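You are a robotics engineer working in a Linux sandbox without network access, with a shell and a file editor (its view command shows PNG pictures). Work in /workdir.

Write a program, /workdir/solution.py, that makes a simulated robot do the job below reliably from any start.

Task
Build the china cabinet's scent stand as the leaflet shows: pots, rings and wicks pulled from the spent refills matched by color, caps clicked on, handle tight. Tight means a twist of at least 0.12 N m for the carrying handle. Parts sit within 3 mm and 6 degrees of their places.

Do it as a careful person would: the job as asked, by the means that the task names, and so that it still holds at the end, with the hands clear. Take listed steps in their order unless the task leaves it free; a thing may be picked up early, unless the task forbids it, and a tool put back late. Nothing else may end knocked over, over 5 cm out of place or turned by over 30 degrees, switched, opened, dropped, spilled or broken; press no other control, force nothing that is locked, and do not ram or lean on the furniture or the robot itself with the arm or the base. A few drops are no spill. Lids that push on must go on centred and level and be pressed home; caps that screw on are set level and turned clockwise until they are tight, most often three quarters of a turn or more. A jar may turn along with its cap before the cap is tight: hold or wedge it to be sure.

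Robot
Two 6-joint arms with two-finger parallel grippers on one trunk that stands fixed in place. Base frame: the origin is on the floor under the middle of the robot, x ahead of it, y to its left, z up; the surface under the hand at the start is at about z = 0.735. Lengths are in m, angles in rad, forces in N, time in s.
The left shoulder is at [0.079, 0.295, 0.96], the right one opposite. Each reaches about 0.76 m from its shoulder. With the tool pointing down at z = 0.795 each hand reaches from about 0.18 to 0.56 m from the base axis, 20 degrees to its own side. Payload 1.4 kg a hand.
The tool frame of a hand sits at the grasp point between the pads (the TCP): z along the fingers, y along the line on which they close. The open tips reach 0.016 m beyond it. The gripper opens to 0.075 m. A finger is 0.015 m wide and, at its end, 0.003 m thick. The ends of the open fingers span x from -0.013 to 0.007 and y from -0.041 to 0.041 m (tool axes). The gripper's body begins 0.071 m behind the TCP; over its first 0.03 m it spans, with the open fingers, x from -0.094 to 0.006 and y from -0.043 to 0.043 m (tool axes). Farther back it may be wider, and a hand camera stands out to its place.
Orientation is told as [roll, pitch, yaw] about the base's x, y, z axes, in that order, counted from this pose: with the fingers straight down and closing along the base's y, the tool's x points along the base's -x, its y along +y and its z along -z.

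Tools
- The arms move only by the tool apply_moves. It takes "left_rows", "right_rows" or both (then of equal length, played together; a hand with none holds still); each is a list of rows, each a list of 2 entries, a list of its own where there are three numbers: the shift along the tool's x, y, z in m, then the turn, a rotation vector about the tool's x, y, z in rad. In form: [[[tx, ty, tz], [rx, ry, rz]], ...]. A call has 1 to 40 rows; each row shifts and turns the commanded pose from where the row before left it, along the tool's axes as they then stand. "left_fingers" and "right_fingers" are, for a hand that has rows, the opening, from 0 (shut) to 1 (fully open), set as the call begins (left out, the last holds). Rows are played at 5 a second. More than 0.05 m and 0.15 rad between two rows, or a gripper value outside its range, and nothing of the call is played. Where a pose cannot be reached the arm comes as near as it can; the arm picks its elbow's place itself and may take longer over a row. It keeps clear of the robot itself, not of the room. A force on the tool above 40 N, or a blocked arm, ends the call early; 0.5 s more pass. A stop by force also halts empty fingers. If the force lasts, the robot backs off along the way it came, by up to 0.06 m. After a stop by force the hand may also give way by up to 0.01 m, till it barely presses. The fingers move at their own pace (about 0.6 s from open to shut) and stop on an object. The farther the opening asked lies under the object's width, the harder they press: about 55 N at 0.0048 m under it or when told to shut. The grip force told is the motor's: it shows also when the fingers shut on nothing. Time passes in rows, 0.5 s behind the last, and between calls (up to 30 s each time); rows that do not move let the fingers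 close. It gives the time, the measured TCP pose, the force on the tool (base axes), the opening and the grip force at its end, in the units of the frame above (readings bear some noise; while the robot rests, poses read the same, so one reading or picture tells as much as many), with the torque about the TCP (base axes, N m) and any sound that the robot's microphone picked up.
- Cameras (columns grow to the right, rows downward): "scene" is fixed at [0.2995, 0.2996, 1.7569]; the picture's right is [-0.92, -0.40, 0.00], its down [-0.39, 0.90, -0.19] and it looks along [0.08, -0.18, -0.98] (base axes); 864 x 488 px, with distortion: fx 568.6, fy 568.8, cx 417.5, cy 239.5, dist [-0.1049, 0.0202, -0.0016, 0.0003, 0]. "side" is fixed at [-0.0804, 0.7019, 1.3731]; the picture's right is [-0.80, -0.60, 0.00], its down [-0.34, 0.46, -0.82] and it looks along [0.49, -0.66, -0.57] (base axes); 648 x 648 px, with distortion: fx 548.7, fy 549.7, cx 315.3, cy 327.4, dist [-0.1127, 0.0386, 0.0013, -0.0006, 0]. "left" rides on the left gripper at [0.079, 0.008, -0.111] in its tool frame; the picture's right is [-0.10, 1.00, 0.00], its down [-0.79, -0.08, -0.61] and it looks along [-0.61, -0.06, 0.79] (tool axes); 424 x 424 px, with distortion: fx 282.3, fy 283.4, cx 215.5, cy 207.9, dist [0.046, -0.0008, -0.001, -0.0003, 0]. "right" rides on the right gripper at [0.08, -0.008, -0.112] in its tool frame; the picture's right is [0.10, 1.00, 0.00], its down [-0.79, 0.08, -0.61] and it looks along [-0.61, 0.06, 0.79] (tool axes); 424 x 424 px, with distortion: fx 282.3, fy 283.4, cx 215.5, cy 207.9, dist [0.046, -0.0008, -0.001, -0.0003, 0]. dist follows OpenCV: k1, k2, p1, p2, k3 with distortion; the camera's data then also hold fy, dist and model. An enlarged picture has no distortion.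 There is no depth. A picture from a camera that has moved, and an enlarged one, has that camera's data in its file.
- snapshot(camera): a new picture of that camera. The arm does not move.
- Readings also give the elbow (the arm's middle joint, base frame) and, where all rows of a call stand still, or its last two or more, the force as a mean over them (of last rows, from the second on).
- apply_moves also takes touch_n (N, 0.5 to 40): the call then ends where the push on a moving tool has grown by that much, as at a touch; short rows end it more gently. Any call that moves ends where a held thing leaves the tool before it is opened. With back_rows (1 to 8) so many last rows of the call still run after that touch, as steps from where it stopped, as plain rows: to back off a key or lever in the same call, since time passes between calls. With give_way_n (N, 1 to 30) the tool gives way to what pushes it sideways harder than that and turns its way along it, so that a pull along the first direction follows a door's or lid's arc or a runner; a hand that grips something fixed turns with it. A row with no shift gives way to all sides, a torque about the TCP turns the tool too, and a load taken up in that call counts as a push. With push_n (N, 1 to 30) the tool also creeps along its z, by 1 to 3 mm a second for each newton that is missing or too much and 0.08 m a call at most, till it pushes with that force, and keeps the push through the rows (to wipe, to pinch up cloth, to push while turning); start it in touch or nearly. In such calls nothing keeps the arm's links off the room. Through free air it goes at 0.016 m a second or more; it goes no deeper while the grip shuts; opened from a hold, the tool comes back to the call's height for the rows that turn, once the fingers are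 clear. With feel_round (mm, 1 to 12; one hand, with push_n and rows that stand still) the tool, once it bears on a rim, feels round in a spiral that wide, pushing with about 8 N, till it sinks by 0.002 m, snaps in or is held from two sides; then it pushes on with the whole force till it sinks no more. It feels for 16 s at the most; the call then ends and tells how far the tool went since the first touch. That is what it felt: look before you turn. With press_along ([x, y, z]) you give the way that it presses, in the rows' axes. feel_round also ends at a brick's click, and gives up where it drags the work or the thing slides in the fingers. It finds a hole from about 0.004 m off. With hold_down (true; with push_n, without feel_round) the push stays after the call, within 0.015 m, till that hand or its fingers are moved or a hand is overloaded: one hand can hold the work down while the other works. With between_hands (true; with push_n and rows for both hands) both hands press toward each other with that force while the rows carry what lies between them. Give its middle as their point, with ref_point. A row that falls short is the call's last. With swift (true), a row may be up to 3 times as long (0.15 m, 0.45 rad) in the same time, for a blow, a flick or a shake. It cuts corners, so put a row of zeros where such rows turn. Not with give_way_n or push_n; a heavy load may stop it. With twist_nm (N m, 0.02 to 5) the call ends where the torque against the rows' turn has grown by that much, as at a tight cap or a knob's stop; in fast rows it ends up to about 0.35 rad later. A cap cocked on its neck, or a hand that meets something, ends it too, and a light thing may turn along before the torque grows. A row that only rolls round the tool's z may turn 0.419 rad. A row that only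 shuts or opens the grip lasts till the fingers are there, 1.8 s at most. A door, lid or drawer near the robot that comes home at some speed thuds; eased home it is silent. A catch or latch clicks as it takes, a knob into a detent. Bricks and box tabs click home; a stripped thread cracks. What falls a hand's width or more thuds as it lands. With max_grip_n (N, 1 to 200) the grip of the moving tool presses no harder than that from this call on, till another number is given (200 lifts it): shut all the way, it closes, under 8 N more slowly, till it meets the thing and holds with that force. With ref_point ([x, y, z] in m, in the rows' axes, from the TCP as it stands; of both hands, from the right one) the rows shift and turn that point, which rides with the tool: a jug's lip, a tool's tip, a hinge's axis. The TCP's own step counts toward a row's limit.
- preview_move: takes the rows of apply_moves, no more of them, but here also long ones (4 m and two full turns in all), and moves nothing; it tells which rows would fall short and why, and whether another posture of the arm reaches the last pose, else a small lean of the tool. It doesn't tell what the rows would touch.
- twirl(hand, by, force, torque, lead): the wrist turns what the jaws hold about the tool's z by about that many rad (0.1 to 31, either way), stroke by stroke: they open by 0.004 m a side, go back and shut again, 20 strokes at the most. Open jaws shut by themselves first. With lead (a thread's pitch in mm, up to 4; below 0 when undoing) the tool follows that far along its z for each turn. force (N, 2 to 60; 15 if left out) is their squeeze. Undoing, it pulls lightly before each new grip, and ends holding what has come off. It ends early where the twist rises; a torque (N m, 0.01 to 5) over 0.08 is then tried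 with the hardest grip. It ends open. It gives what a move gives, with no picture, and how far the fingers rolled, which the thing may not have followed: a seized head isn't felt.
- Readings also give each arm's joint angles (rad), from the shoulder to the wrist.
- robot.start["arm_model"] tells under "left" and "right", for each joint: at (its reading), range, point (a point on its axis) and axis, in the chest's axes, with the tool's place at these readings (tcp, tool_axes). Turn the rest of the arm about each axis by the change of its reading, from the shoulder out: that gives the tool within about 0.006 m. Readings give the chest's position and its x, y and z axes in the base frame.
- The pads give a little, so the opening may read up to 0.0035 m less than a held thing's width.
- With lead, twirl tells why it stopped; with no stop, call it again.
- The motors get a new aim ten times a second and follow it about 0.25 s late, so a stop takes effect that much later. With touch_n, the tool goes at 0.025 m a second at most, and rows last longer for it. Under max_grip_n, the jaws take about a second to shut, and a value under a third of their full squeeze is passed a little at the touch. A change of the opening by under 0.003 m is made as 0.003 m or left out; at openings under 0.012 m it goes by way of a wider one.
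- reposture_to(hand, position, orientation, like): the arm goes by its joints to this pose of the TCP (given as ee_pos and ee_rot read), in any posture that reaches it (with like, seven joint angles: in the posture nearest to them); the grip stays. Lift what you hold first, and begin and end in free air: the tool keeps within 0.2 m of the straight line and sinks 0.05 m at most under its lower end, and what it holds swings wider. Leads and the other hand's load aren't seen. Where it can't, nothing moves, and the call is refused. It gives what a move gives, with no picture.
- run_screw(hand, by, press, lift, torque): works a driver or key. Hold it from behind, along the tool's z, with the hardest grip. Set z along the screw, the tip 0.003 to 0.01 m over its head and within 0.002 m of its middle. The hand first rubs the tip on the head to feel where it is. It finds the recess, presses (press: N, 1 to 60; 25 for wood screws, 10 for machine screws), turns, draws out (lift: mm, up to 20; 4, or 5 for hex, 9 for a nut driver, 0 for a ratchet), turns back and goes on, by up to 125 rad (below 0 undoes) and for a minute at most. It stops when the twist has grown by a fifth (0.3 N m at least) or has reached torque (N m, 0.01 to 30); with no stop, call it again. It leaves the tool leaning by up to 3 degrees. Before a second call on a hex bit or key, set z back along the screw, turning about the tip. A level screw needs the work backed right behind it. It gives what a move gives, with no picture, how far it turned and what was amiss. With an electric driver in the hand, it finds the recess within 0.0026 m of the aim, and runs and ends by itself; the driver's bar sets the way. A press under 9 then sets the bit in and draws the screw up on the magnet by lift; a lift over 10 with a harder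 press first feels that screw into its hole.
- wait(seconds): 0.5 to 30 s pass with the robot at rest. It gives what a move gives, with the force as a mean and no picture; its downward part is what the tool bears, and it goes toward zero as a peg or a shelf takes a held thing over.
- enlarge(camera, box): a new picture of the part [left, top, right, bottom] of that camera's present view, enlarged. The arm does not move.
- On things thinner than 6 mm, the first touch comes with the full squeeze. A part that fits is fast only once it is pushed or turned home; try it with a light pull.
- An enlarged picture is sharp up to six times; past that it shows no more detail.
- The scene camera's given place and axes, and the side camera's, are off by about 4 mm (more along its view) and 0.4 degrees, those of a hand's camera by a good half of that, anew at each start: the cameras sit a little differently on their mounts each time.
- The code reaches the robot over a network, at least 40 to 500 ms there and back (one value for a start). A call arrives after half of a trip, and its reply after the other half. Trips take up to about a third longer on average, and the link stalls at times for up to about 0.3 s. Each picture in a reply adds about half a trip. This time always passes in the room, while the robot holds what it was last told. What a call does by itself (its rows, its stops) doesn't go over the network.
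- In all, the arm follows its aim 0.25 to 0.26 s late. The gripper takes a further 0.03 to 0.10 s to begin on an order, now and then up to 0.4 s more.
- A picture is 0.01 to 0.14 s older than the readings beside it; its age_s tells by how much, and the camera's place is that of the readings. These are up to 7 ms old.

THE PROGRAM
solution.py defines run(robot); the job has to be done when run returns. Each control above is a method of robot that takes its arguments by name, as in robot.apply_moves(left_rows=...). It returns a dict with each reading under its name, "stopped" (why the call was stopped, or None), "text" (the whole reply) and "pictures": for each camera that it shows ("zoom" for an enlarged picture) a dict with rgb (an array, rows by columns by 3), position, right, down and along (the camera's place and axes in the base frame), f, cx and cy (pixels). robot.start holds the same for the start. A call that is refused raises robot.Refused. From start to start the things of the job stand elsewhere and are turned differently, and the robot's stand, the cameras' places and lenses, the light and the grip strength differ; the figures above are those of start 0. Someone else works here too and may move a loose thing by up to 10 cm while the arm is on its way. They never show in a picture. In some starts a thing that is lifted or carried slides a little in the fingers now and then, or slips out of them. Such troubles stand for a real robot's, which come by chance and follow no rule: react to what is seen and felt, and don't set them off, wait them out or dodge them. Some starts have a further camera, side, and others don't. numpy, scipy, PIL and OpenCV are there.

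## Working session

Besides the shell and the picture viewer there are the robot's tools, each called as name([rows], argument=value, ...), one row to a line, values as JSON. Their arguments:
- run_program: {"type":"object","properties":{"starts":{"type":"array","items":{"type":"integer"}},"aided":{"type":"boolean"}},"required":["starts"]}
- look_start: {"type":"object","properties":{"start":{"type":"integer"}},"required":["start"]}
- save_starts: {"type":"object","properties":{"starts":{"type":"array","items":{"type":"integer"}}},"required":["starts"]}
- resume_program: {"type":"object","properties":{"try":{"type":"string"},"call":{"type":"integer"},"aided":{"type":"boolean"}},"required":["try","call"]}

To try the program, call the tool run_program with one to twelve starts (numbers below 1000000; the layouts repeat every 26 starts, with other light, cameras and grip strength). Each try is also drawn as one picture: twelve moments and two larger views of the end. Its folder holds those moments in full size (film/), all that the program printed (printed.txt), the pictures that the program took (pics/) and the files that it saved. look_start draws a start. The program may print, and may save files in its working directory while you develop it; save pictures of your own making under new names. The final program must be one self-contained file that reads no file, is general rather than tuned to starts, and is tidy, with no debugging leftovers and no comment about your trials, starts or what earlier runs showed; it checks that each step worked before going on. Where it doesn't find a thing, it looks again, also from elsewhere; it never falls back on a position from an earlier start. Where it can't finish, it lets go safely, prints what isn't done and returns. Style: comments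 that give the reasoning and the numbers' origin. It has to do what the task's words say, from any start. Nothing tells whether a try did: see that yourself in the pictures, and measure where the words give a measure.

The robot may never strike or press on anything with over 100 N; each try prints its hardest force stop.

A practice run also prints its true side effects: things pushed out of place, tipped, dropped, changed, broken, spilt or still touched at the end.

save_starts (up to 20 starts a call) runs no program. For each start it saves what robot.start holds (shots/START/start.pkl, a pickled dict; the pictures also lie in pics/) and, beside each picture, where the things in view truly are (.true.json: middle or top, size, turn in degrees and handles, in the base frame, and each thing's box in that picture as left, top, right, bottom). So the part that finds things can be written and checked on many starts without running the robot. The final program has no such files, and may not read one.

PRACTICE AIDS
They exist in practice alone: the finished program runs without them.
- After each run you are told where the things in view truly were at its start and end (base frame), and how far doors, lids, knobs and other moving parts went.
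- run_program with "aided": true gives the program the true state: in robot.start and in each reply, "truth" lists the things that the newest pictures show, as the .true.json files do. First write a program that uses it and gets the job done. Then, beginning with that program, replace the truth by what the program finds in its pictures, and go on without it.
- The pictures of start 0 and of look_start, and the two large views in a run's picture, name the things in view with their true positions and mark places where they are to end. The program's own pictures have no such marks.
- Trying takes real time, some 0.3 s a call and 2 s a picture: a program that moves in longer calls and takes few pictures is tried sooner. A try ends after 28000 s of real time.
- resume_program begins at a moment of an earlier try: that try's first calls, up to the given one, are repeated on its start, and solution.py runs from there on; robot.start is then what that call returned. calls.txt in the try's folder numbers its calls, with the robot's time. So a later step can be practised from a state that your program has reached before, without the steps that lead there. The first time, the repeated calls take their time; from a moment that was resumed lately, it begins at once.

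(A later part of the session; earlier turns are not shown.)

```bash
cd /workdir && sed -n 1290,1690p solution.py
```

```text
                        # A lying cap passes for a standing one, too; that saves trying every turn at every spot.
                        if upright or solid is not CAP or matches[-1].score > 0.5:
                            matches.append(self.match(clues, solid, uv, upright))
            matches.sort(key=lambda match: -match.merit)
            rows = []  # for each object, its best match as each wanted thing
            for _, score, pose, (solid, _), uv in matches:
                pixels = uv, top.pixel(pose(UP * EYE_CATCHERS[solid][1]))
                if score > LIKELY and not any(within(known, pixel) for pixel in pixels):
                    known.append(top.outline(pose(solid.skin)))
                    own = [m for m in matches if m.spot == uv or within(known[-1:], m.spot)]
                    none = Match(0, 0, pose, None, uv)
                    rows.append([next((m for m in own if m.look in looks[t]), none) for t in wanted])
            if rows:
                merits = [[m.merit + self.tint(clues, t.solid, m.pose, t.colour)
                           - (0.3 * norm(m.pose.p - t.pose.p) if t.pose else 0) for t, m in zip(wanted, row)]
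                          for row in rows]
                for i, k in zip(*linear_sum_assignment(merits, maximize=True)):
                    if rows[i][k].score > LIKELY - 0.15:
                        wanted[k].found_at(rows[i][k].pose)
                        room.missing.remove(wanted[k])
                        room.loose.append(wanted[k])

    @staticmethod
    def tint(clues, solid, pose, colour):
        """How strongly a part's coloured zone shows a hue: about 1 in plain view."""
        points = pose(solid.coloured(pose.inv()(clues.view.pose.p)))
        if not len(points):
            return 0
        chroma = clues.view.sample(clues.view.pixel(points)[None], clues.chroma)[0].mean(0)
        return min(norm(chroma) / 0.3, 1) * (unit(chroma) @ HUES[colour])

    # ---- close looks

    def unhidden(self, arm, but=None):
        """A test for Fit: which points neither a hand nor any other part hides."""
        parts = [(t.solid, t.pose, t in self.room.built) for t in self.room.things if t is not but]
        parts += [(a.thing.solid, a.pose @ a.held, False) for a in self.arms if a.thing and a.thing is not but]

        def shown(view, points):
            hidden = np.zeros(len(points), bool)
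            for hand in self.arms:
                if hand is arm or but and hand.thing is but:
                    hidden |= hand.hides(view, points)
            for solid, pose, landmark in parts:
                margin, gap = OWN_SKIN if landmark else (MM, 0)
                hidden |= solid.hides(pose.inv()(view.pose.p), pose.inv()(points), margin, gap)
            return ~hidden

        return shown

    def stand_model(self, eye):
        """The edges of the stand and of the pots that sit in it."""
        pots = [self.room.stand.inv() @ t.pose for t in self.room.built if t.solid is POT]
        return np.vstack([stand_edges(eye)] + [posed_edges(POT.edges(pot.inv()(eye)), pot) for pot in pots])

    def check_stand(self, top):
        """Follows the stand if it has been shifted or turned."""
        room = self.room

        def fit_from(pose):
            was = room.stand
            room.move_stand(pose)
            fit = Fit(top, self.stand_model, pose, ON_GROUND, (6, 4, 3, 2), shown=self.unhidden(None))
            room.move_stand(was)
            return fit

        fit = fit_from(room.stand)
        if fit.share < 0.5:  # someone may have moved it by up to 10 cm
            poses, shifts = [room.stand.spun(yaw) for yaw in span(np.pi, 4 * DEG)], span(0.12, 0.005)
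            _, pose = Clues(top, self.mat_grey(top), 4).search(stand_marks, poses, lattice(shifts, shifts, [0]))
            fit = max(fit, fit_from(pose), key=lambda fit: fit.share)
        if fit.share > 0.4 and norm(fit.pose.since(room.stand) * [1, 1, 1, 0, 0, PLATE_HALF]) > 1.5 * MM:
            room.move_stand(fit.pose)

    def sight_stand(self, arm):
        """Finds the hand from the stand."""
        view = arm.look()
        shown = self.unhidden(arm)
        # The pots have half a millimetre of play, which is several pixels from close by.
        located = arm.locate(view, self.stand_model, self.room.stand, lambda v, p: shown(v, p) & (v.depth(p) > 0.085))
        if located is None:
            raise Trouble("the stand is not where it was")

    def close_look(self, arm, thing, pose, pivot, turns, shifts, spread):
        """Finds a part near a pose: first among turns about the pivot and shifts, then by its edges.
        Gives the share of its edges that were found, and its pose."""
        solid, shown = thing.solid, self.unhidden(arm, thing)
        reach = np.abs(shifts).max() + 4 * MM
        view = arm.look((pose(solid.skin[::5])[:, None] + reach * BEVELS).reshape(-1, 3))
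        clues = self.latest = Clues(view, arm.grey, 3)
        twists, spins = np.c_[0 * turns, turns], [0]
        if solid is CAP:  # its slots are the best that a mirror has to show, but their spin is not known
            spins, about = np.arange(6) * SLOT_PITCH / 6, np.r_[cross(pose.z, pivot - pose.p), pose.z]
            spread = spread + np.outer(about, about) * (5 * DEG) ** 2
        # Of matches that are about as good, the one nearest to what was expected.
        prior = np.linalg.inv(spread)
        distance = ((twists @ prior) * twists).sum(1)[:, None] + ((shifts @ prior[:3, :3]) * shifts).sum(1)
        guesses = []
        for spin, (twist, handicap) in product(spins, zip(twists, 0.015 * np.minimum(distance, 6))):
            scores = clues.rate(solid.close_marks, pose.spun(spin).moved(twist, pivot), shifts, shown)
            k = (scores - handicap).argmax()
            guesses.append((scores[k] - handicap[k], spin, np.r_[shifts[k], twist[3:]]))
        guesses = sorted(guesses, key=lambda guess: -guess[0])[:3 * len(spins)]
        # A mirror's outline is faint, and what it reflects is often taken for it: the handle's size tells no distance.
        fits = [Fit(view, solid.close_edges, pose.spun(spin), spread, (8, 6, 4, 3, 2), pivot, shown, start,
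                    ranging=solid is not HANDLE) for _, spin, start in guesses]
        fit = max(fits, key=lambda fit: fit.share - 0.01 * fit.twist @ prior @ fit.twist)
        # A cap is so full of reflections that half of any model's edges find a partner on it.
        found = fit.share + min(guesses[0][0], fit.share + 0.3) > (1.34 if solid is CAP else 1.0)
        glimpse = fit.count < len(solid.close_edges(pose.inv()(view.pose.p))) / 6
        return (fit.share, fit.pose) if found and not glimpse else (0, None)

    def inspect(self, arm, thing, tilt=1 * DEG):
        """Looks at a part before the hand goes in. Its pose is then right as the hand has it."""
        eye = (arm.pose @ arm.camera).p
        ahead = unit(thing.middle - eye)
        across = unit(cross(ahead, UP))
        # The scene camera and the hand may each be off by some millimetres; together, by 15 at the most.
        shifts = lattice(span(0.015, 0.0015), span(0.012, 0.0015), span(0.01, 0.01))
        shifts = shifts @ [across, cross(across, ahead), ahead]
        pose, handed = thing.pose, arm.other.thing is thing
        if thing.upright or handed:
            spread = spreads(np.array([6, 6, 4 if handed else 2]) * MM, tilt)
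            guesses = [(pose, lattice(*[span(tilt, 6 * DEG)] * 2, [0]), spread)]
        else:  # it may lie level, or be propped on the mat's edge or on its neck; a stout part may be end for end
            level = span(24, 8)[:, None] * DEG * UP, spreads(np.array([6, 6, 2]) * MM, np.array([3, 3, 12]) * DEG)
            propped = lattice([-18, -9, 9, 18], span(24, 12)) * DEG @ [unit(cross(UP, pose.z)), UP]
            guesses = [(pose, *level), (pose, propped, spreads(np.array([8, 8, 4]) * MM, 12 * DEG))]
            guesses += [(pose.moved(np.r_[ZERO, np.pi * UP], thing.middle), *level)] * (thing.solid in (CAP, POT))
        best, found = 0, None
        for pose, turns, spread in guesses:
            if best < 0.68:  # a better fit than that needs no second guess
                share, pose = self.close_look(arm, thing, pose, thing.middle, turns, shifts, spread)
                if share > best + 0.03:
                    best, found = share, pose
        if found is None:
            self.room.refuted.append(copy.copy(thing))
            raise Trouble(f"the {thing} is not where it was")
        thing.found_at(found)

    def check_colour(self, thing):
        """From above, a part's colour may have been hidden. The last close look settles it."""
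        if thing.solid in (POT, REFILL):
            colour = max(HUES, key=lambda name: self.tint(self.latest, thing.solid, thing.pose, name))
            twin = next((t for t in self.room.loose if t.solid is thing.solid and t.colour == colour), thing)
            thing.colour, twin.colour = twin.colour, thing.colour

    def in_hand(self, arm):
        """Finds how the held part sits. The pads leave it free to slide, and to turn about their line."""
        tool = arm.pose
        shifts = lattice(span(0.0075, 0.0015), [0], span(0.0075, 0.0015)) @ tool.R.T
        turns = span(12 * DEG, 2 * DEG)[:, None] * tool.R[:, 1]
        spread = spreads(np.array([2, 0.5, 2]) * MM, np.array([1.5, 3, 1.5]) * DEG, tool.R)
        _, pose = self.close_look(arm, arm.thing, tool @ arm.held, tool.p, turns, shifts, spread)
        if pose is not None:
            arm.held = tool.inv() @ pose
        return pose is not None


# ------------------------------------------------------------------- planning

# Where along its axis a part is taken, how wide it is there, and how much wider the fingers open.
GRIPS = {POT: (0.033, 0.043, 0.018), REFILL: (0.083, 0.007, 0.020), WICK: (0.078, 0.007, 0.020),
         BOTTLE: (0.064, 0.019, 0.018), CAP: (0.021, 0.0315, 0.018), HANDLE: (0.114, 0.0286, 0.020)}
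BODY_GRIP = (0.024, 0.0414, 0.018)
# How far over its seat a part meets the ring, mouth, neck or stud, and from where it is lined up.
# Lower down, the handle's foot would be seen against the stud's disc, which looks just like it.
ENTRY = {POT: (RING_TOP, 0.03), WICK: (0.052, 0.065), REFILL: (0, 0.08), BOTTLE: (0, 0.03), CAP: (0.009, 0.045),
         HANDLE: (0.008, 0.055)}
STAND_OFF = 0.055  # the hand looks from this far before it goes in, and leaves as far
LIFT = 0.04
RAKE_OPENING = 0.013  # the fingers make a groove that a cap stays in
SPINS = np.arange(0, 360, 12) * DEG
LEANS = np.array([0, 10, 20, 27, 33, 39, 45, 52, -12, -25, -40]) * DEG  # beyond 52 the camera meets the table
# Costs: 1 is a gap of 6 mm, or a joint at the end of its range. An extra move of a thing counts as MOVE.
MOVE, NOTHING = 1.5, (np.inf, None)

# One move of a thing: an arm takes it with `grip` (the tool in the thing's frame) and carries
# it until the tool is at `rest`, or to its seat if that is None. `cost` covers all from there on.
Way = namedtuple("Way", "cost arm grip rest")
Jaws = namedtuple("Jaws", "least most opening")


def grip_figures(solid, upright=True):
    """A fallen refill may rest on its top, so it is taken by its body."""
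    return GRIPS[solid] if upright or solid not in (REFILL, BOTTLE) else BODY_GRIP


def grip_pose(solid, lean, upright=True):
    """A lean about the closing line keeps the pads flat on the part. On a lying part the hand
    stays far enough back for the fingertips to clear the ground."""
    grip = Pose(UP * grip_figures(solid, upright)[0], hand_down(0, lean))
    return grip if upright else grip.back(max(0.023 - solid.radius, 0))


def jaws_for(solid, grip):
    """The least and the most that the jaws can have between them, and their opening for that.
    A cap is 15 mm longer across its corners than it is wide."""
    _, least, more = grip_figures(solid, upright=grip.p[2] > 0.7 * solid.height)
    most = least + min(0.03 * abs(grip.R[2, 1]), 0.015)
    return Jaws(least, most, most + more)


def cheapest(options, surcharge, least=0.0):
    """The best of (cost, item) pairs, once a surcharge is added that is slow to work out.
    The search ends when no surcharge above `least` could do better."""
    best = NOTHING
    for cost, item in sorted(options, key=lambda option: option[0]):
        if cost + least >= best[0]:
            break
        more, result = surcharge(item)
        if cost + more < best[0]:
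            best = cost + more, result
    return best


def narrowness(gap):
    """The cost of a gap. After a close look the hand is right to 2 mm, so less is ruled out."""
    return np.inf if gap < 2 * MM else 2 * (max(0.013 - gap, 0) / 0.01) ** 2


def best_tool(space, options, stations, sight=None, gripping=True):
    """The best of (cost, tool pose) pairs. stations(tool) lists the (tool, opening, load)
    that the hand passes through for it; all have to be within reach and clear.
    sight(tool) gives the pose from which the hand looks first, and the point that it has to see."""
    reachable = []
    for cost, tool in options:
        slant = abs(tool.R[2, 1]) * gripping  # fingers that close on a slant roll a lying thing away
        if slant < 0.3 and tool.z[2] < -0.3 and space.arm.joints_for(tool, 0.02) is not None:
            postures = [space.arm.joints_for(station[0], 0.02) for station in stations(tool)]
            if all(q is not None for q in postures):
                # A pose within 35 mm or 20 degrees of one that has failed is tried only for want of a better.
                cost += 2 * sum(norm(tool.since(p) * [1, 1, 1, 0.1, 0.1, 0.1]) < 0.035 for p in space.room.shunned)
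                reachable.append((cost + 6 * slant ** 2 + max(map(awkwardness, postures)), (tool, postures)))

    def surcharge(item):
        gap = Space.FAR
        for q, station in zip(item[1], stations(item[0])):
            gap = min(gap, space.gap(q, *station, grazing=4))
            if narrowness(gap) == np.inf:
                break
        return narrowness(gap) + (space.blindness(*sight(item[0])) if sight and gap > 0 else 0), item[0]

    return cheapest(reachable, surcharge, 0.1)


def plan_pick(space, options, opening):
    """The best pose for a grasp, with its way in and the lift."""
    return best_tool(space, options, lambda tool: [(tool.back(d), opening, None) for d in (0, 0.02, STAND_OFF)]
                     + [(tool + UP * LIFT, opening, None)], lambda tool: (tool.back(STAND_OFF), tool.p))


def plan_place(space, options, solid, held, hover=0.03):
    """The best pose for letting go, with the way down and the opened hand's way out."""
    width = jaws_for(solid, held.inv()).most
    return best_tool(space, options, lambda tool: [(tool.back(d), width + 0.013, None) for d in (0, 0.02, STAND_OFF)]
                     + [(tool + UP * hover, width, (solid, held))],
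                     lambda tool: (tool + UP * hover, tool(held.p) + UP * hover))


def round_axis(pose, grip, spins=SPINS):
    """A grip on a turned part, from every side."""
    return [(0, pose.spun(spin) @ grip) for spin in spins]


class Planner:
    """Works out, backward from its seat, the moves that bring a thing there: it may have
    to be stood up first, and before that to be laid where and how a hand can stand it up."""

    def __init__(self, room, arms, thing, under=()):
        self.room, self.thing, self.solid, self.under = room, thing, thing.solid, under
        self.spaces = {arm: Space(room, arm, [thing], other=False) for arm in arms}

    def spots(self, arm):
        """Places on the mat that are clear of everything, each with its cost for an arm."""
        others = np.vstack([t.pose(t.solid.skin[::4]) for t in self.room.things if t is not self.thing])
        spots = self.room.mat(lattice(span(0.12, 0.03), span(0.36, 0.03), [0]))
        spots = spots[self.room.ground(spots, 0.03) == MAT_Z]
        clear, far = cdist(spots[:, :2], others[:, :2]).min(1), norm((spots - arm.base)[:, :2])
        costs = 10 * np.maximum(0.08 - clear, 0) + 3 * np.abs(far - 0.42)
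        return [(costs[i], tuple(spots[i])) for i in np.flatnonzero((clear > 0.04) & (far < 0.62))]

    def take(self, pose, ways):
        """The best of the ways for the thing at a pose, with the tool's pose for the grasp."""
        spins = SPINS
        if pose.z[2] < 0.9:  # on a lying thing the fingers have to close about level
            spins = np.arctan2(pose.R[2, 1], pose.R[2, 0]) + np.array([-12, 0, 12, 168, 180, 192]) * DEG

        def surcharge(way):
            opening = jaws_for(self.solid, way.grip).opening
            cost, tool = plan_pick(self.spaces[way.arm], round_axis(pose, way.grip, spins), opening)
            return cost, (way, tool)

        return cheapest([(way.cost, way) for way in ways], surcharge, 0.2)

    def seating(self, seat, grips):
        """The ways to put the thing on its seat, one for each arm and grip that can."""
        ways = []
        for arm in self.spaces:
            space = Space(self.room, arm, [self.thing, *self.under], other=False)
            for cost, grip in grips:
                more, _ = plan_place(space, round_axis(seat, grip), self.solid, grip.inv(), ENTRY[self.solid][1])
                ways.append(Way(cost + more, arm, grip, None))
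        return [way for way in ways if way.cost < np.inf]

    def standing(self, later):
        """Ways to stand the thing where one of the later ways can take it. A lying thing is
        taken with the hand leaning one way, and set down with the hand leaning the other."""
        onward = cache(lambda spot: self.take(Pose(spot), later)[0])
        least, ways = min((way.cost for way in later), default=np.inf), []
        for arm, space in self.spaces.items():
            for lean in (10, 27, 42, 52) if self.thing.upright else (46, 52, -40):
                grip = grip_pose(self.solid, lean * DEG, self.thing.upright)

                def surcharge(spot):
                    cost, tool = plan_place(space, round_axis(Pose(spot), grip), self.solid, grip.inv())
                    return cost + (onward(spot) if tool else 0), tool

                cost, rest = cheapest(self.spots(arm), surcharge, least + 1)
                ways.append(Way(MOVE + cost, arm, grip, rest))
        return [way for way in ways if way.cost < np.inf]

    def laying(self, later):
        """The best way to lay a lying thing where a later way can take it or, failing that, just
        nearer. A cap is so nearly a ball that the jaws hold it at any angle to its axis; that lets
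        the arm take it from its own side, at full stretch."""
        solid, height = self.solid, grip_figures(self.solid, False)[0]
        yaw = np.arctan2(*self.thing.pose.z[[1, 0]])
        point = self.thing.pose(UP * height)
        pose = lying(solid, point - UP * solid.radius, yaw, height)
        least = min((way.cost for way in later), default=0)
        onward = cache(lambda spot, i: min(self.take(lying(solid, spot, YAWS[i], height), later)[0] - least, 5))
        grasps, clearing = [], max(0.0215 - solid.radius, 0)  # the tips reach 16 mm beyond the grasp point
        for (arm, space), askew in product(self.spaces.items(), YAWS if solid is CAP else (0, np.pi)):
            tools = [(100 * more, Pose(point, hand_down(yaw + askew, lean * DEG)).back(clearing + more))
                     for lean in (10, 24, 32, 38, 43, 47, 50) for more in (0, 0.004)]
            cost, tool = plan_pick(space, tools, jaws_for(solid, pose.inv() @ tools[0][1]).opening)
            grasps.append((cost + 2 * min(abs(np.sin(askew)), 0.6), (arm, tool)))  # square on, the hold is surest

        def surcharge(grasp):
            arm, tool = grasp
            grip = pose.inv() @ tool

            def there(place):
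                spot, i = place
                rest = lying(solid, spot, YAWS[i], height) @ grip
                cost = plan_place(self.spaces[arm], [(0, rest)], solid, grip.inv())[0]
                if cost < np.inf:  # it may come to lie a little askew
                    cost += np.mean([onward(spot, k % len(YAWS)) for k in (i - 1, i, i + 1)])
                return cost, rest

            places = [(cost, (spot, i)) for cost, spot in self.spots(arm) for i in range(len(YAWS))]
            cost, rest = cheapest(places, there, 1.5)
            return MOVE + least + cost, (Way(cost, arm, grip, rest), tool)

        return cheapest(grasps, surcharge, MOVE + least + 2.5)

    def raking(self):
        """For a lying thing that is too far to grip: an arm, the pose in which its fingers lie
        over the thing with their tips behind it, and the stroke that draws it nearer. Rolled
        to the side, the hand can lie flatter and so reaches up to 5 cm farther."""
        middle, skin, plans = self.thing.middle, self.thing.pose(self.solid.skin), []
        for arm, space in self.spaces.items():
            out, options = unit(flat(middle - arm.base)), []
            behind = min(((skin - middle) @ out).max(), 0.022)
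            for lean, roll, more in product(range(42, 73, 5), (0, 45, -45, 90, -90), (0.006, 0, -0.005)):
                axes = hand_down(np.arctan2(out[1], out[0]), lean * DEG)
                tool = Pose(middle + (behind + more) * out + UP * 0.04, axes).spun(roll * DEG).back(0.016)
                for _ in range(6):  # down until it touches
                    tool = tool + UP * -finger_gaps(tool.inv()(skin), RAKE_OPENING).min()
                options.append((lean / 20 - 200 * more, tool))
            stroke = -0.04 * out
            path = ZERO, stroke, UP * 0.025, stroke + UP * 0.025
            cost, tool = best_tool(space, options, lambda tool: [(tool + p, RAKE_OPENING, None) for p in path],
                                   gripping=False)
            plans.append((cost, tool and (arm, tool, stroke)))
        return min(plans, key=lambda plan: plan[0])[1]

    def first_move(self, seat, leans):
        """The way and the grasp to begin with; None if there is none. `leans` lists (cost, lean) for the seat."""
        def seating(upright):
            return self.seating(seat, [(cost, grip_pose(self.solid, lean, upright)) for cost, lean in leans])

        # A refill can only be pulled apart when it is held by its wick, so a fallen one is stood up first.
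        ways = seating(self.thing.upright) if self.thing.upright or self.solid is not REFILL else []
        best, least = self.take(self.thing.pose, ways), min((way.cost for way in ways), default=0)
        if best[0] > least + MOVE + 1 and self.solid is not WICK:
            ways = self.standing(seating(True))
            best = min(best, self.take(self.thing.pose, ways), key=lambda option: option[0])
            if best[0] > min((way.cost for way in ways), default=0) + MOVE + 2 and not self.thing.upright:
                best = min(best, self.laying(ways), key=lambda option: option[0])
        return best[1]


# -------------------------------------------------------------------- the job

# Heights of a part's foot: the wick's over the refill's and the pot's, the cap's on the pot's
# shoulder, and the handle's over the plate before it is turned.
WICK_IN_REFILL, WICK_IN_POT, CAP_ON_POT, HANDLE_ON_STUD = 0.005, 0.008, 0.0513, 0.007
SIDE_GRIP = Pose(UP * 0.018, hand_down(np.pi, np.pi / 2))  # the helping hand on a refill's body
ORDER = ("yellow", "purple", "red", "green")  # the far rings first, so that no hand reaches over a part
```

```bash
cd /workdir && sed -n 1690,2020p solution.py
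```

```text
ORDER = ("yellow", "purple", "red", "green")  # the far rings first, so that no hand reaches over a part
TIGHT = 0.12  # N m, as the task asks
HANDLE_OPENING = 0.046  # 9 mm a side round the knob, to go back for the next stroke
THREAD = 4  # turns of 1 mm each, as the stud shows them
# The lean that suits each part's seat best, and the most it may have. At 10 degrees the push on
# a cap passes through the wrist's soft joint instead of bending it. Beyond 33 the handle's
# foot is out of the hand camera's view.
SEAT_LEANS = {POT: (17, 52), REFILL: (23, 52), WICK: (23, 52), BOTTLE: (20, 52), CAP: (10, 33), HANDLE: (20, 33)}

SETBACKS = Trouble, ValueError, cv2.error  # the last two come of a picture with too little in it to work on


class Job:
    """The steps of the work. Each raises Trouble where its check fails."""

    def __init__(self, robot):
        self.arms = Arm(robot, "left"), Arm(robot, "right")
        self.arms[0].other, self.arms[1].other = self.arms[::-1]
        self.room = Room()
        self.eyes = Eyes(robot, self.room, self.arms)
        self.stale = True  # whether things may have moved since the last survey
        self.trying = None  # the tool's pose for the grasp or the seat that is under way
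        self.seat = None  # where the part goes that is being put on the stand

    # ---- getting about

    def travel(self, arm, target, opening=None):
        goal = arm.joints_for(target) if isinstance(target, Pose) else target
        if goal is None:
            raise Trouble(f"out of the {arm.name} arm's reach")
        if opening is not None and abs(opening - arm.width) > 0.004:
            arm.grip(opening)
        way = Space(self.room, arm).route(arm.q, goal, arm.width, arm.load)
        if way is None:
            raise Trouble(f"no clear way for the {arm.name} arm")
        arm.follow(way, 0.75 if arm.thing else 1)

    def park(self, arm):
        """Out of the way; what the hand holds stays as upright as it is."""
        if not arm.parked:
            pitch = np.clip(arm.q[1:4].sum() - arm.rest[1:3].sum(), Q_LOW[3], Q_HIGH[3])
            self.travel(arm, np.r_[arm.rest[:3], pitch, arm.q[4:]] if arm.thing else arm.rest)

    def viewpoint(self, arm, target, yaw, lean, back, height):
        """Takes the open hand over a point, as near to it as the arm reaches."""
        self.park(arm.other)
        out = np.arctan2(*(target - arm.base)[[1, 0]])
        R = turn(heading(out + np.pi / 2) * -lean) @ hand_down(out + yaw)
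        places = [Pose(target - heading(out) * (back + more) + UP * height, R) for more in np.arange(0, 0.4, 0.02)]
        self.travel(arm, next((p for p in places if arm.joints_for(p, 0.03) is not None), places[0]), FULL_OPENING)

    def calibrate(self, arm):
        """Six looks at the bare stand, with the wrist turned differently each time."""
        stand, views, found = self.room.stand, [], 0
        for yaw, lean, back in ((0, 0.15, 0.06), (0.9, 0, 0.09), (1.5, 0.1, 0.1), (0, 0.55, 0.12), (-0.9, 0, 0.09),
                                (-1.5, 0.1, 0.1)):
            self.viewpoint(arm, stand.p, yaw, lean, back, 0.17)
            views.append(arm.look())
            if len(views) in (1, 3):
                arm.find_fingers(views)
            found += arm.locate(views[-1], stand_edges, stand, start=lambda v, p: ring_shift(v, stand, p)) is not None
        if found < 4:
            raise Trouble(f"the {arm.name} hand's camera does not find the stand")
        arm.grey = self.eyes.mat_grey(views[0])

    def survey(self):
        """Finds all loose things anew, with the arms out of the scene camera's view."""
        room = self.room
        for arm in self.arms:
            if room.leaflet:
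                self.park(arm)
            elif not arm.parked:  # the hands start well above everything and go up and out from there
                arm.follow(np.linspace(arm.q, arm.rest, 30))
        top = self.eyes.overview()
        if room.leaflet:
            self.eyes.check_stand(top)
        else:
            self.eyes.find_fixtures(top)
        room.missing += [t for t in room.loose if not t.perched]
        room.loose = [t for t in room.loose if t.perched]
        self.eyes.find_parts(top)
        if room.missing:
            self.eyes.find_parts(self.eyes.overview(), on_stand=any(t.pose for t in room.missing))
        self.stale = False

    def seek(self, solid, colour=None):
        """The loose things of a kind; if the scene camera shows none, the hands go looking."""
        def found():
            return [t for t in self.room.loose if t.solid is solid and colour in (None, t.colour)]

        for arm, y in product(self.arms, (0.05, 0.3)):
            if not found() and not arm.thing:
                self.viewpoint(arm, self.room.mat([0, arm.side * y, 0]), 0, -0.3, 0.05, 0.25)
                self.eyes.find_parts(from_above(arm.look()))
        if not found():
            raise Trouble(f"the {Thing(solid, None, colour)} is nowhere to be seen")
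        return found()

    # ---- taking and setting down

    def fetch(self, things, seat, errand, under=()):
        """Takes the handiest of these things, for its seat or for a move toward it."""
        best, most = np.array(SEAT_LEANS[things[0].solid]) * DEG
        leans = [(4 * (lean - best) ** 2, lean) for lean in LEANS if abs(lean) <= most]
        for thing in sorted(things, key=lambda t: min(norm(t.middle - arm.base) for arm in self.arms) - t.upright):
            move = Planner(self.room, self.arms, thing, under).first_move(seat, leans)
            if move:
                way, tool = move
                if way.rest:
                    errand = partial(self.set_down, rest=way.rest)
                return self.pick(way.arm, thing, tool, errand)
        for thing in things:
            stroke = not thing.upright and Planner(self.room, self.arms, thing).raking()
            if stroke:
                return self.rake(thing, *stroke)
        raise Trouble(f"the {things[0]} is out of reach")

    def rake(self, thing, arm, tool, stroke):
        """Lays the fingers on a thing with a newton or two and draws it toward the robot."""
        expected, self.stale = thing.middle, True
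        self.park(arm.other)
        self.travel(arm, tool + (UP * 0.025 + stroke), RAKE_OPENING)
        with suppress(Trouble):  # the fingers may hide too much of it
            self.eyes.inspect(arm, thing)
        tool = tool + flat(thing.middle - expected)
        arm.go(tool + UP * 0.025, 0.01)
        arm.go(tool + UP * -0.008, 0.006)
        arm.shift(stroke, 0.006)
        arm.shift(UP * 0.035)

    def pick(self, arm, thing, tool, errand):
        """Takes a thing from the table, unless a close look calls for another plan."""
        expected, self.trying = copy.copy(thing), tool
        perched, thing.perched = thing.perched, False
        least, most, opening = jaws_for(thing.solid, thing.pose.inv() @ tool)
        self.park(arm.other)
        self.travel(arm, tool.back(STAND_OFF), opening)
        self.eyes.inspect(arm, thing)
        self.eyes.check_colour(thing)
        was, now = (pose(UP * grip_figures(thing.solid, expected.upright)[0]) for pose in (expected.pose, thing.pose))
        # The grasp follows the thing; a lying one in its whole turn, or at need in its heading only.
        axes = expected.pose.z, thing.pose.z
        turns = [EYE] if thing.upright else [swing(*axes), swing(*map(flat, axes))]
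        options = []
        for (cost, R), spin, less in product(enumerate(turns), span(8 * DEG, 4 * DEG), (0, 0.003)):
            option = tool.moved(np.r_[now - was, turn_of(turn(UP * spin) @ R)], was).back(less)
            tips = option(whole_hand(FINGER_CORNERS, [ZERO], opening))
            rise = max((self.room.ground(tips, 0.005) + 0.0025 - tips[:, 2]).max(), 0)
            options.append((0.3 * cost + 10 * abs(spin) + 500 * less + 100 * rise, option + UP * rise))
        _, tool = plan_pick(Space(self.room, arm, [thing]), options, opening)
        if tool is None or thing.colour != expected.colour or angle_between(thing.pose.z, expected.pose.z) > 45 * DEG:
            self.room.shunned.append(self.trying)
            return
        self.close_in(arm, tool)
        if thing.solid is WICK and not thing.upright:  # it is so thin that the tips have to bear on the ground
            arm.shift(UP * -0.010, 0.004)
        self.stale = True
        self.clasp(arm, thing, errand, least, most)
        self.room.loose.remove(thing)
        thing.away = True
        arm.shift(UP * (ENTRY[thing.solid][1] if perched else LIFT), 0.012)

    @staticmethod
    def close_in(arm, tool):
        arm.go(tool.back(0.025))
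        arm.go(tool, 0.01)
        arm.settle(tool, 1.0 * MM, tries=3)

    @staticmethod
    def clasp(arm, thing, errand, least, most):
        """Shuts the fingers and checks their opening, which the pads' give puts up to 3.5 mm off."""
        held = arm.pose.inv() @ thing.pose
        arm.grip(0)
        if not least - 0.004 < arm.width < most + 0.004:
            raise Trouble(f"the fingers shut to {arm.width / MM:.1f} mm on the {thing}")
        if arm.width < least + 0.002:  # the pads have brought its axis midway between them
            at = held.inv().p[2] * UP
            R = swing(held.z, held.z * [1, 0, 1]) @ held.R
            held = Pose(held(at) * [1, 0, 1] - R @ at, R)
        arm.thing, arm.held, arm.errand, arm.setbacks = thing, held, errand, 0

    def let_go(self, arm, more=0.013):
        arm.thing, self.stale = None, True
        arm.grip(arm.width + more)
        arm.shift(-STAND_OFF * arm.pose.z, 0.015)

    def set_down(self, arm, rest):
        """Carries the tool to `rest` and there sets the held thing on the ground."""
        thing = arm.thing
        self.park(arm.other)
        self.travel(arm, rest + UP * 0.03)
        if (rest @ arm.held).z[2] > 0.9:
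            self.eyes.in_hand(arm)
            level = rest.moved(np.r_[ZERO, turn_of(swing((rest @ arm.held).z, UP))], rest.p)
            if plan_place(Space(self.room, arm), [(0, level + UP * 0.002)], *arm.load)[1]:
                rest = level
        skin = (rest @ arm.held)(thing.solid.skin)
        rest = rest + UP * (self.room.ground(skin) - skin[:, 2]).max()
        arm.go(rest + UP * 0.008, 0.01)
        arm.go(rest + UP * -0.003, 0.004)
        thing.pose = rest @ arm.held + flat(arm.pose.p - rest.p)
        self.room.loose.append(thing)
        self.let_go(arm)

    def put_aside(self, arm):
        """Sets the held thing down on any free spot: standing, or else the way it hangs."""
        thing, planner = arm.thing, Planner(self.room, self.arms, arm.thing)
        hanging = Pose(R=(arm.pose @ arm.held).R)
        hanging = hanging + -(flat(hanging.z) * thing.solid.height / 2 + UP * hanging(thing.solid.skin)[:, 2].min())
        level = lying(thing.solid, ZERO, 0, thing.solid.height / 2)
        level = [level.spun(spin) for spin in SPINS if abs((level.spun(spin) @ arm.held.inv()).R[2, 1]) < 0.12]
        for poses in ([Pose()] * (thing.solid is not WICK), level, [hanging]):
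            def there(spot):
                options = [option for pose in poses for option in round_axis(Pose(spot), pose @ arm.held.inv())]
                return plan_place(planner.spaces[arm], options, *arm.load)

            _, rest = cheapest(planner.spots(arm), there, 2)
            if rest:
                return self.set_down(arm, rest)
        raise Trouble(f"no room to set the {thing} down")

    # ---- putting a part on the stand

    def insert(self, arm, seat, under=(), spins=SPINS, slants=(0,)):
        """Lowers the held part on to its seat. Where it stops on the rim instead, it is lifted and
        tried a little nearer or farther, the direction that one camera judges worst."""
        entry, hover = ENTRY[arm.thing.solid]
        self.park(arm.other)
        options = [(12 * abs(slant), tool.moved(np.r_[ZERO, slant * tool.R[:, 1]], seat(UP * 0.85 * entry)))
                   for _, tool in round_axis(seat, arm.held.inv(), spins) for slant in slants]
        _, tool = plan_place(Space(self.room, arm, under), options, *arm.load, hover)
        if tool is None:
            raise Trouble(f"held like this, the {arm.thing} can't be brought to its place")
        self.seat, self.trying, seat = seat, tool, tool @ arm.held
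        self.travel(arm, tool + hover * seat.z)
        self.eyes.sight_stand(arm)
        for offset in np.array([0, 0, 2, -2, 4, -4]) * MM:
            if not self.eyes.in_hand(arm):
                raise Trouble(f"the {arm.thing} has shifted in the fingers")
            aim = seat + offset * unit(flat(tool.R[:, 0]))
            above = aim.back(-entry - 0.005) @ arm.held.inv()
            arm.go(above, 0.01)
            self.eyes.sight_stand(arm)
            arm.settle(above, point=arm.held.p)
            height = self.lower(arm, aim, entry - np.array([0, 4, 8, 13]) * MM)
            if height < entry - 4 * MM:
                return aim
            arm.shift(UP * max(hover - entry, 0.02), 0.01)
        raise Trouble(f"the {arm.thing} does not go in")

    @staticmethod
    def lower(arm, seat, heights):
        """Lowers the held part's foot step by step down the seat's axis; tells how high it stays."""
        def foot():
            return seat.inv()(arm.pose(arm.held.p))

        level = foot()[2]
        for height in heights:
            arm.shift(seat.R @ (UP * (height - level) - 0.5 * flat(foot())), 0.006)
            level = height
        return foot()[2]

    def leave(self, arm, seat):
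        arm.thing.pose = seat
        self.room.built.append(arm.thing)
        self.let_go(arm)

    def check_seated(self, arm, thing):
        """Looks from outside whether a part that was let go sits home."""
        seat = thing.pose
        self.eyes.sight_stand(arm)
        self.room.built.remove(thing)
        self.room.loose.append(thing)
        thing.perched = True
        self.eyes.inspect(arm, thing, 3 * DEG)
        # A pot on its ring's rim is 7 mm too high; the camera tells heights to 2 or 3 mm.
        if norm((thing.middle - seat(UP * thing.solid.height / 2)) * [1, 1, 0.8]) > 0.004:
            raise Trouble(f"the {thing} does not sit home")
        thing.pose, thing.perched = seat, False
        self.room.loose.remove(thing)
        self.room.built.append(thing)

    def seat_pot(self, arm):
        pot, seat = arm.thing, self.room.ring(arm.thing.colour)
        self.insert(arm, seat)
        self.leave(arm, seat)
        self.check_seated(arm, pot)

    def insert_wick(self, arm):
        wick, pot = arm.thing, self.room.placed(POT, arm.thing.colour)
        seat = pot.pose + UP * WICK_IN_POT
        # The mouth leaves it 4 mm each way, so at need it goes in on a slant and drops the rest of the way.
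        aim = self.insert(arm, seat, [pot], slants=span(12 * DEG, 6 * DEG))
        self.lower(arm, aim, np.array([28, 16, 6][:1 if angle_between(aim.z, UP) > 3 * DEG else 3]) * MM)
        self.leave(arm, seat)
        self.check_seated(arm, wick)

    def cap_pot(self, arm):
        colour = next(c for c in ORDER if not self.room.placed(CAP, c))
        under = [self.room.placed(solid, colour) for solid in (POT, WICK)]
        seat, arm.heard = under[0].pose + UP * CAP_ON_POT, ""
        self.insert(arm, seat, under)
        if not self.press(arm):
            raise Trouble("the cap does not click")
        arm.thing.colour = colour
        self.leave(arm, seat)

    @staticmethod
    def press(arm):
        """Presses the held cap down, harder each time, until it is heard to snap on. The robot stops at 40 N."""
        rest = arm.aim
        for force in np.arange(8, 37, 4.0):
            if "snap" in arm.heard:
                break
            try:
                arm.play(arm.line(arm.straining(rest, -UP * force, arm.held.p), 0.008))
            except Trouble:  # the arm gives no more
                break
        arm.play(arm.line(rest, 0.012))
        return "snap" in arm.heard

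    # ---- the wicks: one hand lifts the refill by its wick, the other holds the bottle against the pull

    def plan_meeting(self, arm, held):
        """Where the helper holds the bottle's body, level from the far side, while the other hand
        has it from above. That is low over the bare mat and away from the table's edge, so that
        a bottle that falls can be stood up again. Leaning it a little spares both wrists."""
        room, facing = self.room, held.inv().R[:, 1]
        spaces = {a: Space(room, a, other=False) for a in self.arms}
        places = lattice(span(0.09, 0.03) - 0.03, span(0.24, 0.03), np.arange(0.1, 0.23, 0.025))
        clear = cdist(room.mat(places)[:, :2], spaces[arm].cloud[:, :2]).min(1)
```

```bash
cd /workdir && sed -n 2020,2320p solution.py
```

```text
        clear = cdist(room.mat(places)[:, :2], spaces[arm].cloud[:, :2]).min(1)
        costs = 15 * np.maximum(-0.03 - places[:, 0], 0) + 15 * np.maximum(0.06 - clear, 0) + 5 * places[:, 2]

        def surcharge(option):
            place, yaw, tilt = option
            bottle = Pose(place, turn(UP * -arm.side * yaw * DEG) @ turn([0, -tilt * DEG, 0]))
            mine = bottle.spun(np.pi / 2 - np.arctan2(facing[1], facing[0])) @ held.inv()
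            theirs = bottle @ SIDE_GRIP
            stations = [(arm, mine + 0.085 * bottle.z, 0.04, None), (arm.other, theirs.back(STAND_OFF), 0.065, None),
                        (arm, mine, 0.04, (REFILL, held)), (arm.other, theirs, 0.065, None)]
            postures = list(takewhile(lambda q: q is not None, (s[0].joints_for(s[1], 0.05) for s in stations)))
            if len(postures) < len(stations):
                return NOTHING
            gap = min(spaces[s[0]].gap(q, *s[1:]) for q, s in zip(postures, stations))
            return sum(map(awkwardness, postures)) / 2 + narrowness(gap - 0.015), (mine, theirs)

        options = [(cost + (tilt * DEG) ** 2, (place, yaw, tilt)) for cost, place in zip(costs, room.mat(places))
                   for yaw in (70, 90, 110) for tilt in (0, 15, 30)]
        _, meeting = cheapest(options, surcharge)
        if meeting is None:
            raise Trouble("the hands have no room to meet")
        return meeting

    def pull_wick(self, arm):
        """Hands the bottle to the helper and draws the wick out: 56 mm of it are inside, so 85 mm clear the neck."""
        refill, helper = arm.thing, arm.other
        self.park(helper)
        if not self.eyes.in_hand(arm):
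            self.check_bottle(arm)
        mine, theirs = self.plan_meeting(arm, arm.held)
        side_grip = (mine @ arm.held).inv() @ theirs
        self.travel(arm, mine)
        self.eyes.in_hand(arm)
        refill.pose = expected = arm.pose @ arm.held
        self.travel(helper, (expected @ side_grip).back(STAND_OFF), 0.068)
        self.eyes.inspect(helper, refill, 2 * DEG)
        refill.pose = expected + (refill.pose(side_grip.p) - expected(side_grip.p))
        self.close_in(helper, refill.pose @ side_grip)
        errand = partial(self.take_back, meeting=helper.q, grip=arm.held.inv())
        self.clasp(helper, refill, errand, BODY_GRIP[1], BODY_GRIP[1])
        start, arm.heard = arm.pose.p, ""
        try:
            arm.shift(0.085 * refill.pose.z, 0.006)
        finally:
            if "pop" in arm.heard or not (arm.lost or helper.lost or norm(arm.pose.p - start) < 0.06):
                self.part(arm)

    def part(self, arm):
        """From here on the refill is two things, of which this hand has the wick."""
        refill = arm.thing
        refill.solid = BOTTLE
        arm.thing, arm.errand, arm.setbacks = Thing(WICK, refill.pose, refill.colour), self.insert_wick, 0
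        arm.held = arm.held @ Pose(UP * WICK_IN_REFILL)

    def check_bottle(self, arm):
        """A refill that doesn't show in the hand may be down to its bare wick."""
        refill, held, setbacks = arm.thing, arm.held, arm.setbacks
        self.part(arm)
        if self.eyes.in_hand(arm):
            self.room.missing.append(refill)
            raise Trouble(f"the {refill} has fallen off its wick")
        refill.solid = REFILL
        arm.thing, arm.held, arm.errand, arm.setbacks = refill, held, self.pull_wick, setbacks
        raise Trouble(f"the {refill} has shifted in the fingers")

    def take_back(self, helper, meeting, grip):
        """The helper's level hold can't set the bottle down, so the other hand takes it by its top."""
        bottle, arm = helper.thing, helper.other
        grip, width = Pose(UP * GRIPS[bottle.solid][0], grip.R), GRIPS[bottle.solid][1]
        there = helper.true_at(meeting) @ helper.held @ grip
        self.travel(arm, there.back(STAND_OFF) + UP * 0.02, jaws_for(bottle.solid, grip).opening)
        self.travel(helper, meeting)
        self.eyes.in_hand(helper)
        bottle.pose = expected = helper.pose @ helper.held
        arm.go((expected @ grip).back(STAND_OFF))
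        self.eyes.inspect(arm, bottle, 4 * DEG)
        self.close_in(arm, bottle.pose @ grip)
        self.clasp(arm, bottle, self.put_back if bottle.solid is BOTTLE else self.pull_wick, width, width)
        self.let_go(helper, 0.025)

    def put_back(self, arm):
        """Stands a refill where and how it stood, or as nearly so as there is room for."""
        self.park(arm.other)
        options = [(min(20 * spin ** 2, 20) + 100 * norm(shift), (arm.thing.home + shift).spun(spin) @ arm.held.inv())
                   for spin in span(np.pi, 8 * DEG) for shift in [ZERO, *(0.025 * spokes(6))]]
        _, rest = plan_place(Space(self.room, arm), options, *arm.load)
        if rest is None:
            return self.put_aside(arm)
        refill = arm.thing
        self.set_down(arm, rest)
        refill.away = False

    # ---- the handle

    def plan_stroke(self, arm, held, seat):
        """The longest clockwise turn that the arm can give the handle, as spins from first to last."""
        space, spins = Space(self.room, arm, [self.room.placed(HANDLE)], other=False), np.arange(360, -360, -6) * DEG
        tools = [seat.spun(spin) @ held.inv() for spin in spins[:60]]
        postures = [arm.joints_for(tool, 0.08) for tool in tools]
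        free = [q is not None and space.gap(q, tool, HANDLE_OPENING) > 0.004 for q, tool in zip(postures, tools)] * 2
        runs = [(next((n for n in range(36) if not free[i + n]), 36), i) for i in range(60)]
        length, first = max(runs)
        return spins[first:first + length]

    def start_handle(self, arm):
        """Sets the handle on the stud. From then on it is never lifted: the stand would come along."""
        seat = self.room.stand + UP * HANDLE_ON_STUD
        spins = self.plan_stroke(arm, arm.held, seat)
        if len(spins) < 8:
            raise Trouble("no room to turn the handle")
        self.insert(arm, seat, spins=spins[:max(len(spins) // 3, 4)])  # enough choice to look between two pots
        arm.thing.pose = seat
        self.room.built.append(arm.thing)
        arm.thing = None
        self.screw(arm, arm.held.inv(), spins)

    def resume_handle(self):
        """Takes hold of the handle where it stands on the stud."""
        seat = self.room.placed(HANDLE).pose
        grips = [grip_pose(HANDLE, lean) for lean in LEANS[1:7]]
        plans = [(self.plan_stroke(arm, grip.inv(), seat), arm, grip) for arm in self.arms for grip in grips]
        spins, arm, grip = max(plans, key=lambda plan: min(len(plan[0]), 25) + 5 * plan[2].z[2] ** 2)
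        if len(spins) < 8:
            raise Trouble("no room to turn the handle")
        tool = seat.spun(spins[len(spins) // 2]) @ grip
        self.park(arm.other)
        self.travel(arm, tool.back(STAND_OFF), HANDLE_OPENING)
        self.eyes.sight_stand(arm)
        self.close_in(arm, tool)
        arm.grip(0)
        if arm.width < 0.002:  # it has fallen off
            handle, self.room.turns = self.room.placed(HANDLE), 0.0
            self.room.built.remove(handle)
            self.room.missing.append(handle)
        self.regrip_handle(arm)
        self.screw(arm, grip, spins)

    @staticmethod
    def regrip_handle(arm):
        arm.grip(0)
        if abs(arm.width - GRIPS[HANDLE][1]) > 0.004:
            raise Trouble("the fingers miss the handle")

    def screw(self, arm, grip, spins):
        """Turns the handle stroke by stroke, until it twice stops a twist well over the one asked for."""
        room, seat, stops = self.room, self.room.placed(HANDLE).pose, 0

        def spin_now():
            R = seat.R.T @ (arm.pose @ grip.inv()).R
            return spins.mean() + (np.arctan2(R[1, 0], R[0, 0]) - spins.mean() + np.pi) % (2 * np.pi) - np.pi

        def reading(spin):
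            q = arm.joints_for(seat.spun(spin) @ grip, -0.1)
            if q is None:
                raise Trouble("the handle is out of reach")
            return forward(arm.base, q)[0]

        def aims(last, step, rise):
            first = spin_now()
            return [reading(spin) + offset + UP * (rise - min(room.turns, THREAD) * MM)
                    for spin in np.linspace(first, last, int(abs(first - last) / step) + 2)[1:]]

        offset = arm.aim.p - reading(spin_now()).p  # with the few newtons down that keep the thread engaged
        last_turn = room.turns + 7
        while room.turns < last_turn:
            first = spin_now()
            try:
                # Slowly toward the end, as the arm runs on for a quarter of a second after a stop.
                step = 0.125 if room.turns < THREAD - 1 else 0.06
                arm.play(aims(spins[-1], step, 0), twist_nm=TIGHT * (1.6 + 0.4 * stops))
                stops = 0
            except Trouble as stop:
                if "torque" not in str(stop):
                    raise
                stops = 1 if first - spin_now() > 0.6 else stops + 1
            room.turns += (first - spin_now()) / (2 * np.pi)
            if stops == 2 and room.turns < THREAD - 1:
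                raise Trouble("the handle jams")
            if stops == 2:
                room.tight = True
                return self.let_go(arm)
            arm.grip(HANDLE_OPENING)
            arm.play(aims(spins[0], 0.135, 0.004))
            self.regrip_handle(arm)
        raise Trouble("the handle does not come tight")

    # ---- the order of work

    def undone(self):
        """The steps that are still open, in the leaflet's order, and last the bottles that have fallen or strayed."""
        room = self.room
        steps = [(solid, colour) for solid in (POT, WICK, CAP) for colour in ORDER]
        bottles = [t for t in room.loose + room.missing if t.solid is BOTTLE]
        strays = [(BOTTLE, t.colour) for t in bottles if t.away or not t.upright]
        return [step for step in steps if not room.placed(*step)] + [(HANDLE, None)] * (not room.tight) + strays

    def busy(self):
        """The arms that hold something; a wick goes first, as its hand has to take the bottle back."""
        return sorted((arm for arm in self.arms if arm.thing), key=lambda arm: arm.thing.solid is not WICK)

    def advance(self):
        """Does the next piece of work; False when there is none."""
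        room = self.room
        for arm in self.busy():
            arm.errand(arm)
            return True
        if self.stale:
            self.survey()
        for arm in self.arms:
            if arm.grey is None:
                self.calibrate(arm)
        if not self.undone():
            return False
        solid, colour = self.undone()[0]
        pot, wick = room.placed(POT, colour), room.placed(WICK, colour)
        if solid is BOTTLE:
            self.fetch(self.seek(BOTTLE, colour), self.seek(BOTTLE, colour)[0].home, self.put_back)
        elif solid is POT:
            self.fetch(self.seek(POT, colour), room.ring(colour), self.seat_pot)
        elif solid is WICK and any(t.solid is WICK and t.colour == colour for t in room.loose + room.missing):
            self.fetch(self.seek(WICK, colour), pot.pose + UP * WICK_IN_POT, self.insert_wick, [pot])
        elif solid is WICK:
            self.fetch(self.seek(REFILL, colour), pot.pose, self.pull_wick, [pot])
        elif solid is CAP:
            self.fetch(self.seek(CAP), pot.pose + UP * CAP_ON_POT, self.cap_pot, [pot, wick])
        elif room.placed(HANDLE):
            self.resume_handle()
        else:
            self.fetch(self.seek(HANDLE), room.stand + UP * HANDLE_ON_STUD, self.start_handle)
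        return True

    def recover(self):
        """Gets the hands clear after a setback and looks what has moved. What is still held gets
        one more chance in that grip; then it is set down, to be taken anew."""
        self.stale = True
        self.room.shunned += [self.trying] if self.trying else []
        self.arms[0].call("wait", seconds=0.5)
        for arm in self.arms:
            thing, lost = arm.thing, arm.lost
            if lost or thing and thing is arm.other.thing and not arm.other.lost and arm.width > arm.other.width:
                arm.thing = None
            if lost and arm.other.thing is not thing:
                thing.pose = arm.pose @ arm.held
                over_seat = self.seat is not None and norm(flat(thing.pose.p - self.seat.p)) < 0.006
                thing.perched = over_seat and thing.solid is not HANDLE
                if thing.perched:  # it has fallen straight on to its seat, if it is anywhere on the stand
                    thing.pose = self.seat
                (self.room.loose if thing.perched else self.room.missing).append(thing)
        for arm in sorted(self.arms, key=lambda arm: arm.thing is not None):
            if not arm.parked:
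                self.withdraw(arm)
        for arm in self.busy()[:1]:
            arm.setbacks += 1
            if arm.setbacks > (3 if arm.thing.solid in (WICK, BOTTLE) else 1):  # these two are awkward to take anew
                arm.errand = self.put_back if arm.thing.solid is REFILL and arm.setbacks == 2 else self.put_aside
        self.survey()

    @staticmethod
    def withdraw(arm):
        """An empty hand opens and backs out; a full one goes straight up."""
        steps = [0.02 * UP] * 3
        if not arm.thing:
            arm.grip(min(arm.width + 0.015, FULL_OPENING) if arm.width > 0.002 else 0.04)
            steps = [-0.05 * arm.pose.z, 0.05 * UP]
        for step in steps:
            if arm.joints_for(arm.pose + step, 0.02) is not None:
                arm.shift(step)

    def give_up(self):
        """Sets down what the hands still hold and gets them clear."""
        for arm in self.arms:
            for errand in (self.put_back, self.put_aside):
                with suppress(*SETBACKS):
                    if arm.thing and (arm.thing.solid in (REFILL, BOTTLE) or errand == self.put_aside):
                        errand(arm)
            with suppress(*SETBACKS):
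                self.park(arm)


def run(robot):
    job, fewest, tries = Job(robot), np.inf, 0
    while tries < 32:  # a step takes two to eight pieces of work if all goes well
        tries += 1
        try:
            if not job.advance():
                print("The scent stand is built.")
                return
        except SETBACKS as trouble:
            print(f"Setback: {trouble}.")
            tries += 1
            try:
                job.recover()
            except SETBACKS as trouble:
                print(f"Setback: {trouble}.")
        if len(job.undone()) < fewest:
            fewest, tries, job.room.shunned, job.room.refuted = len(job.undone()), 0, [], []
    job.give_up()
    print("Not done:", ", ".join(str(Thing(solid, None, colour)) for solid, colour in job.undone()))
```

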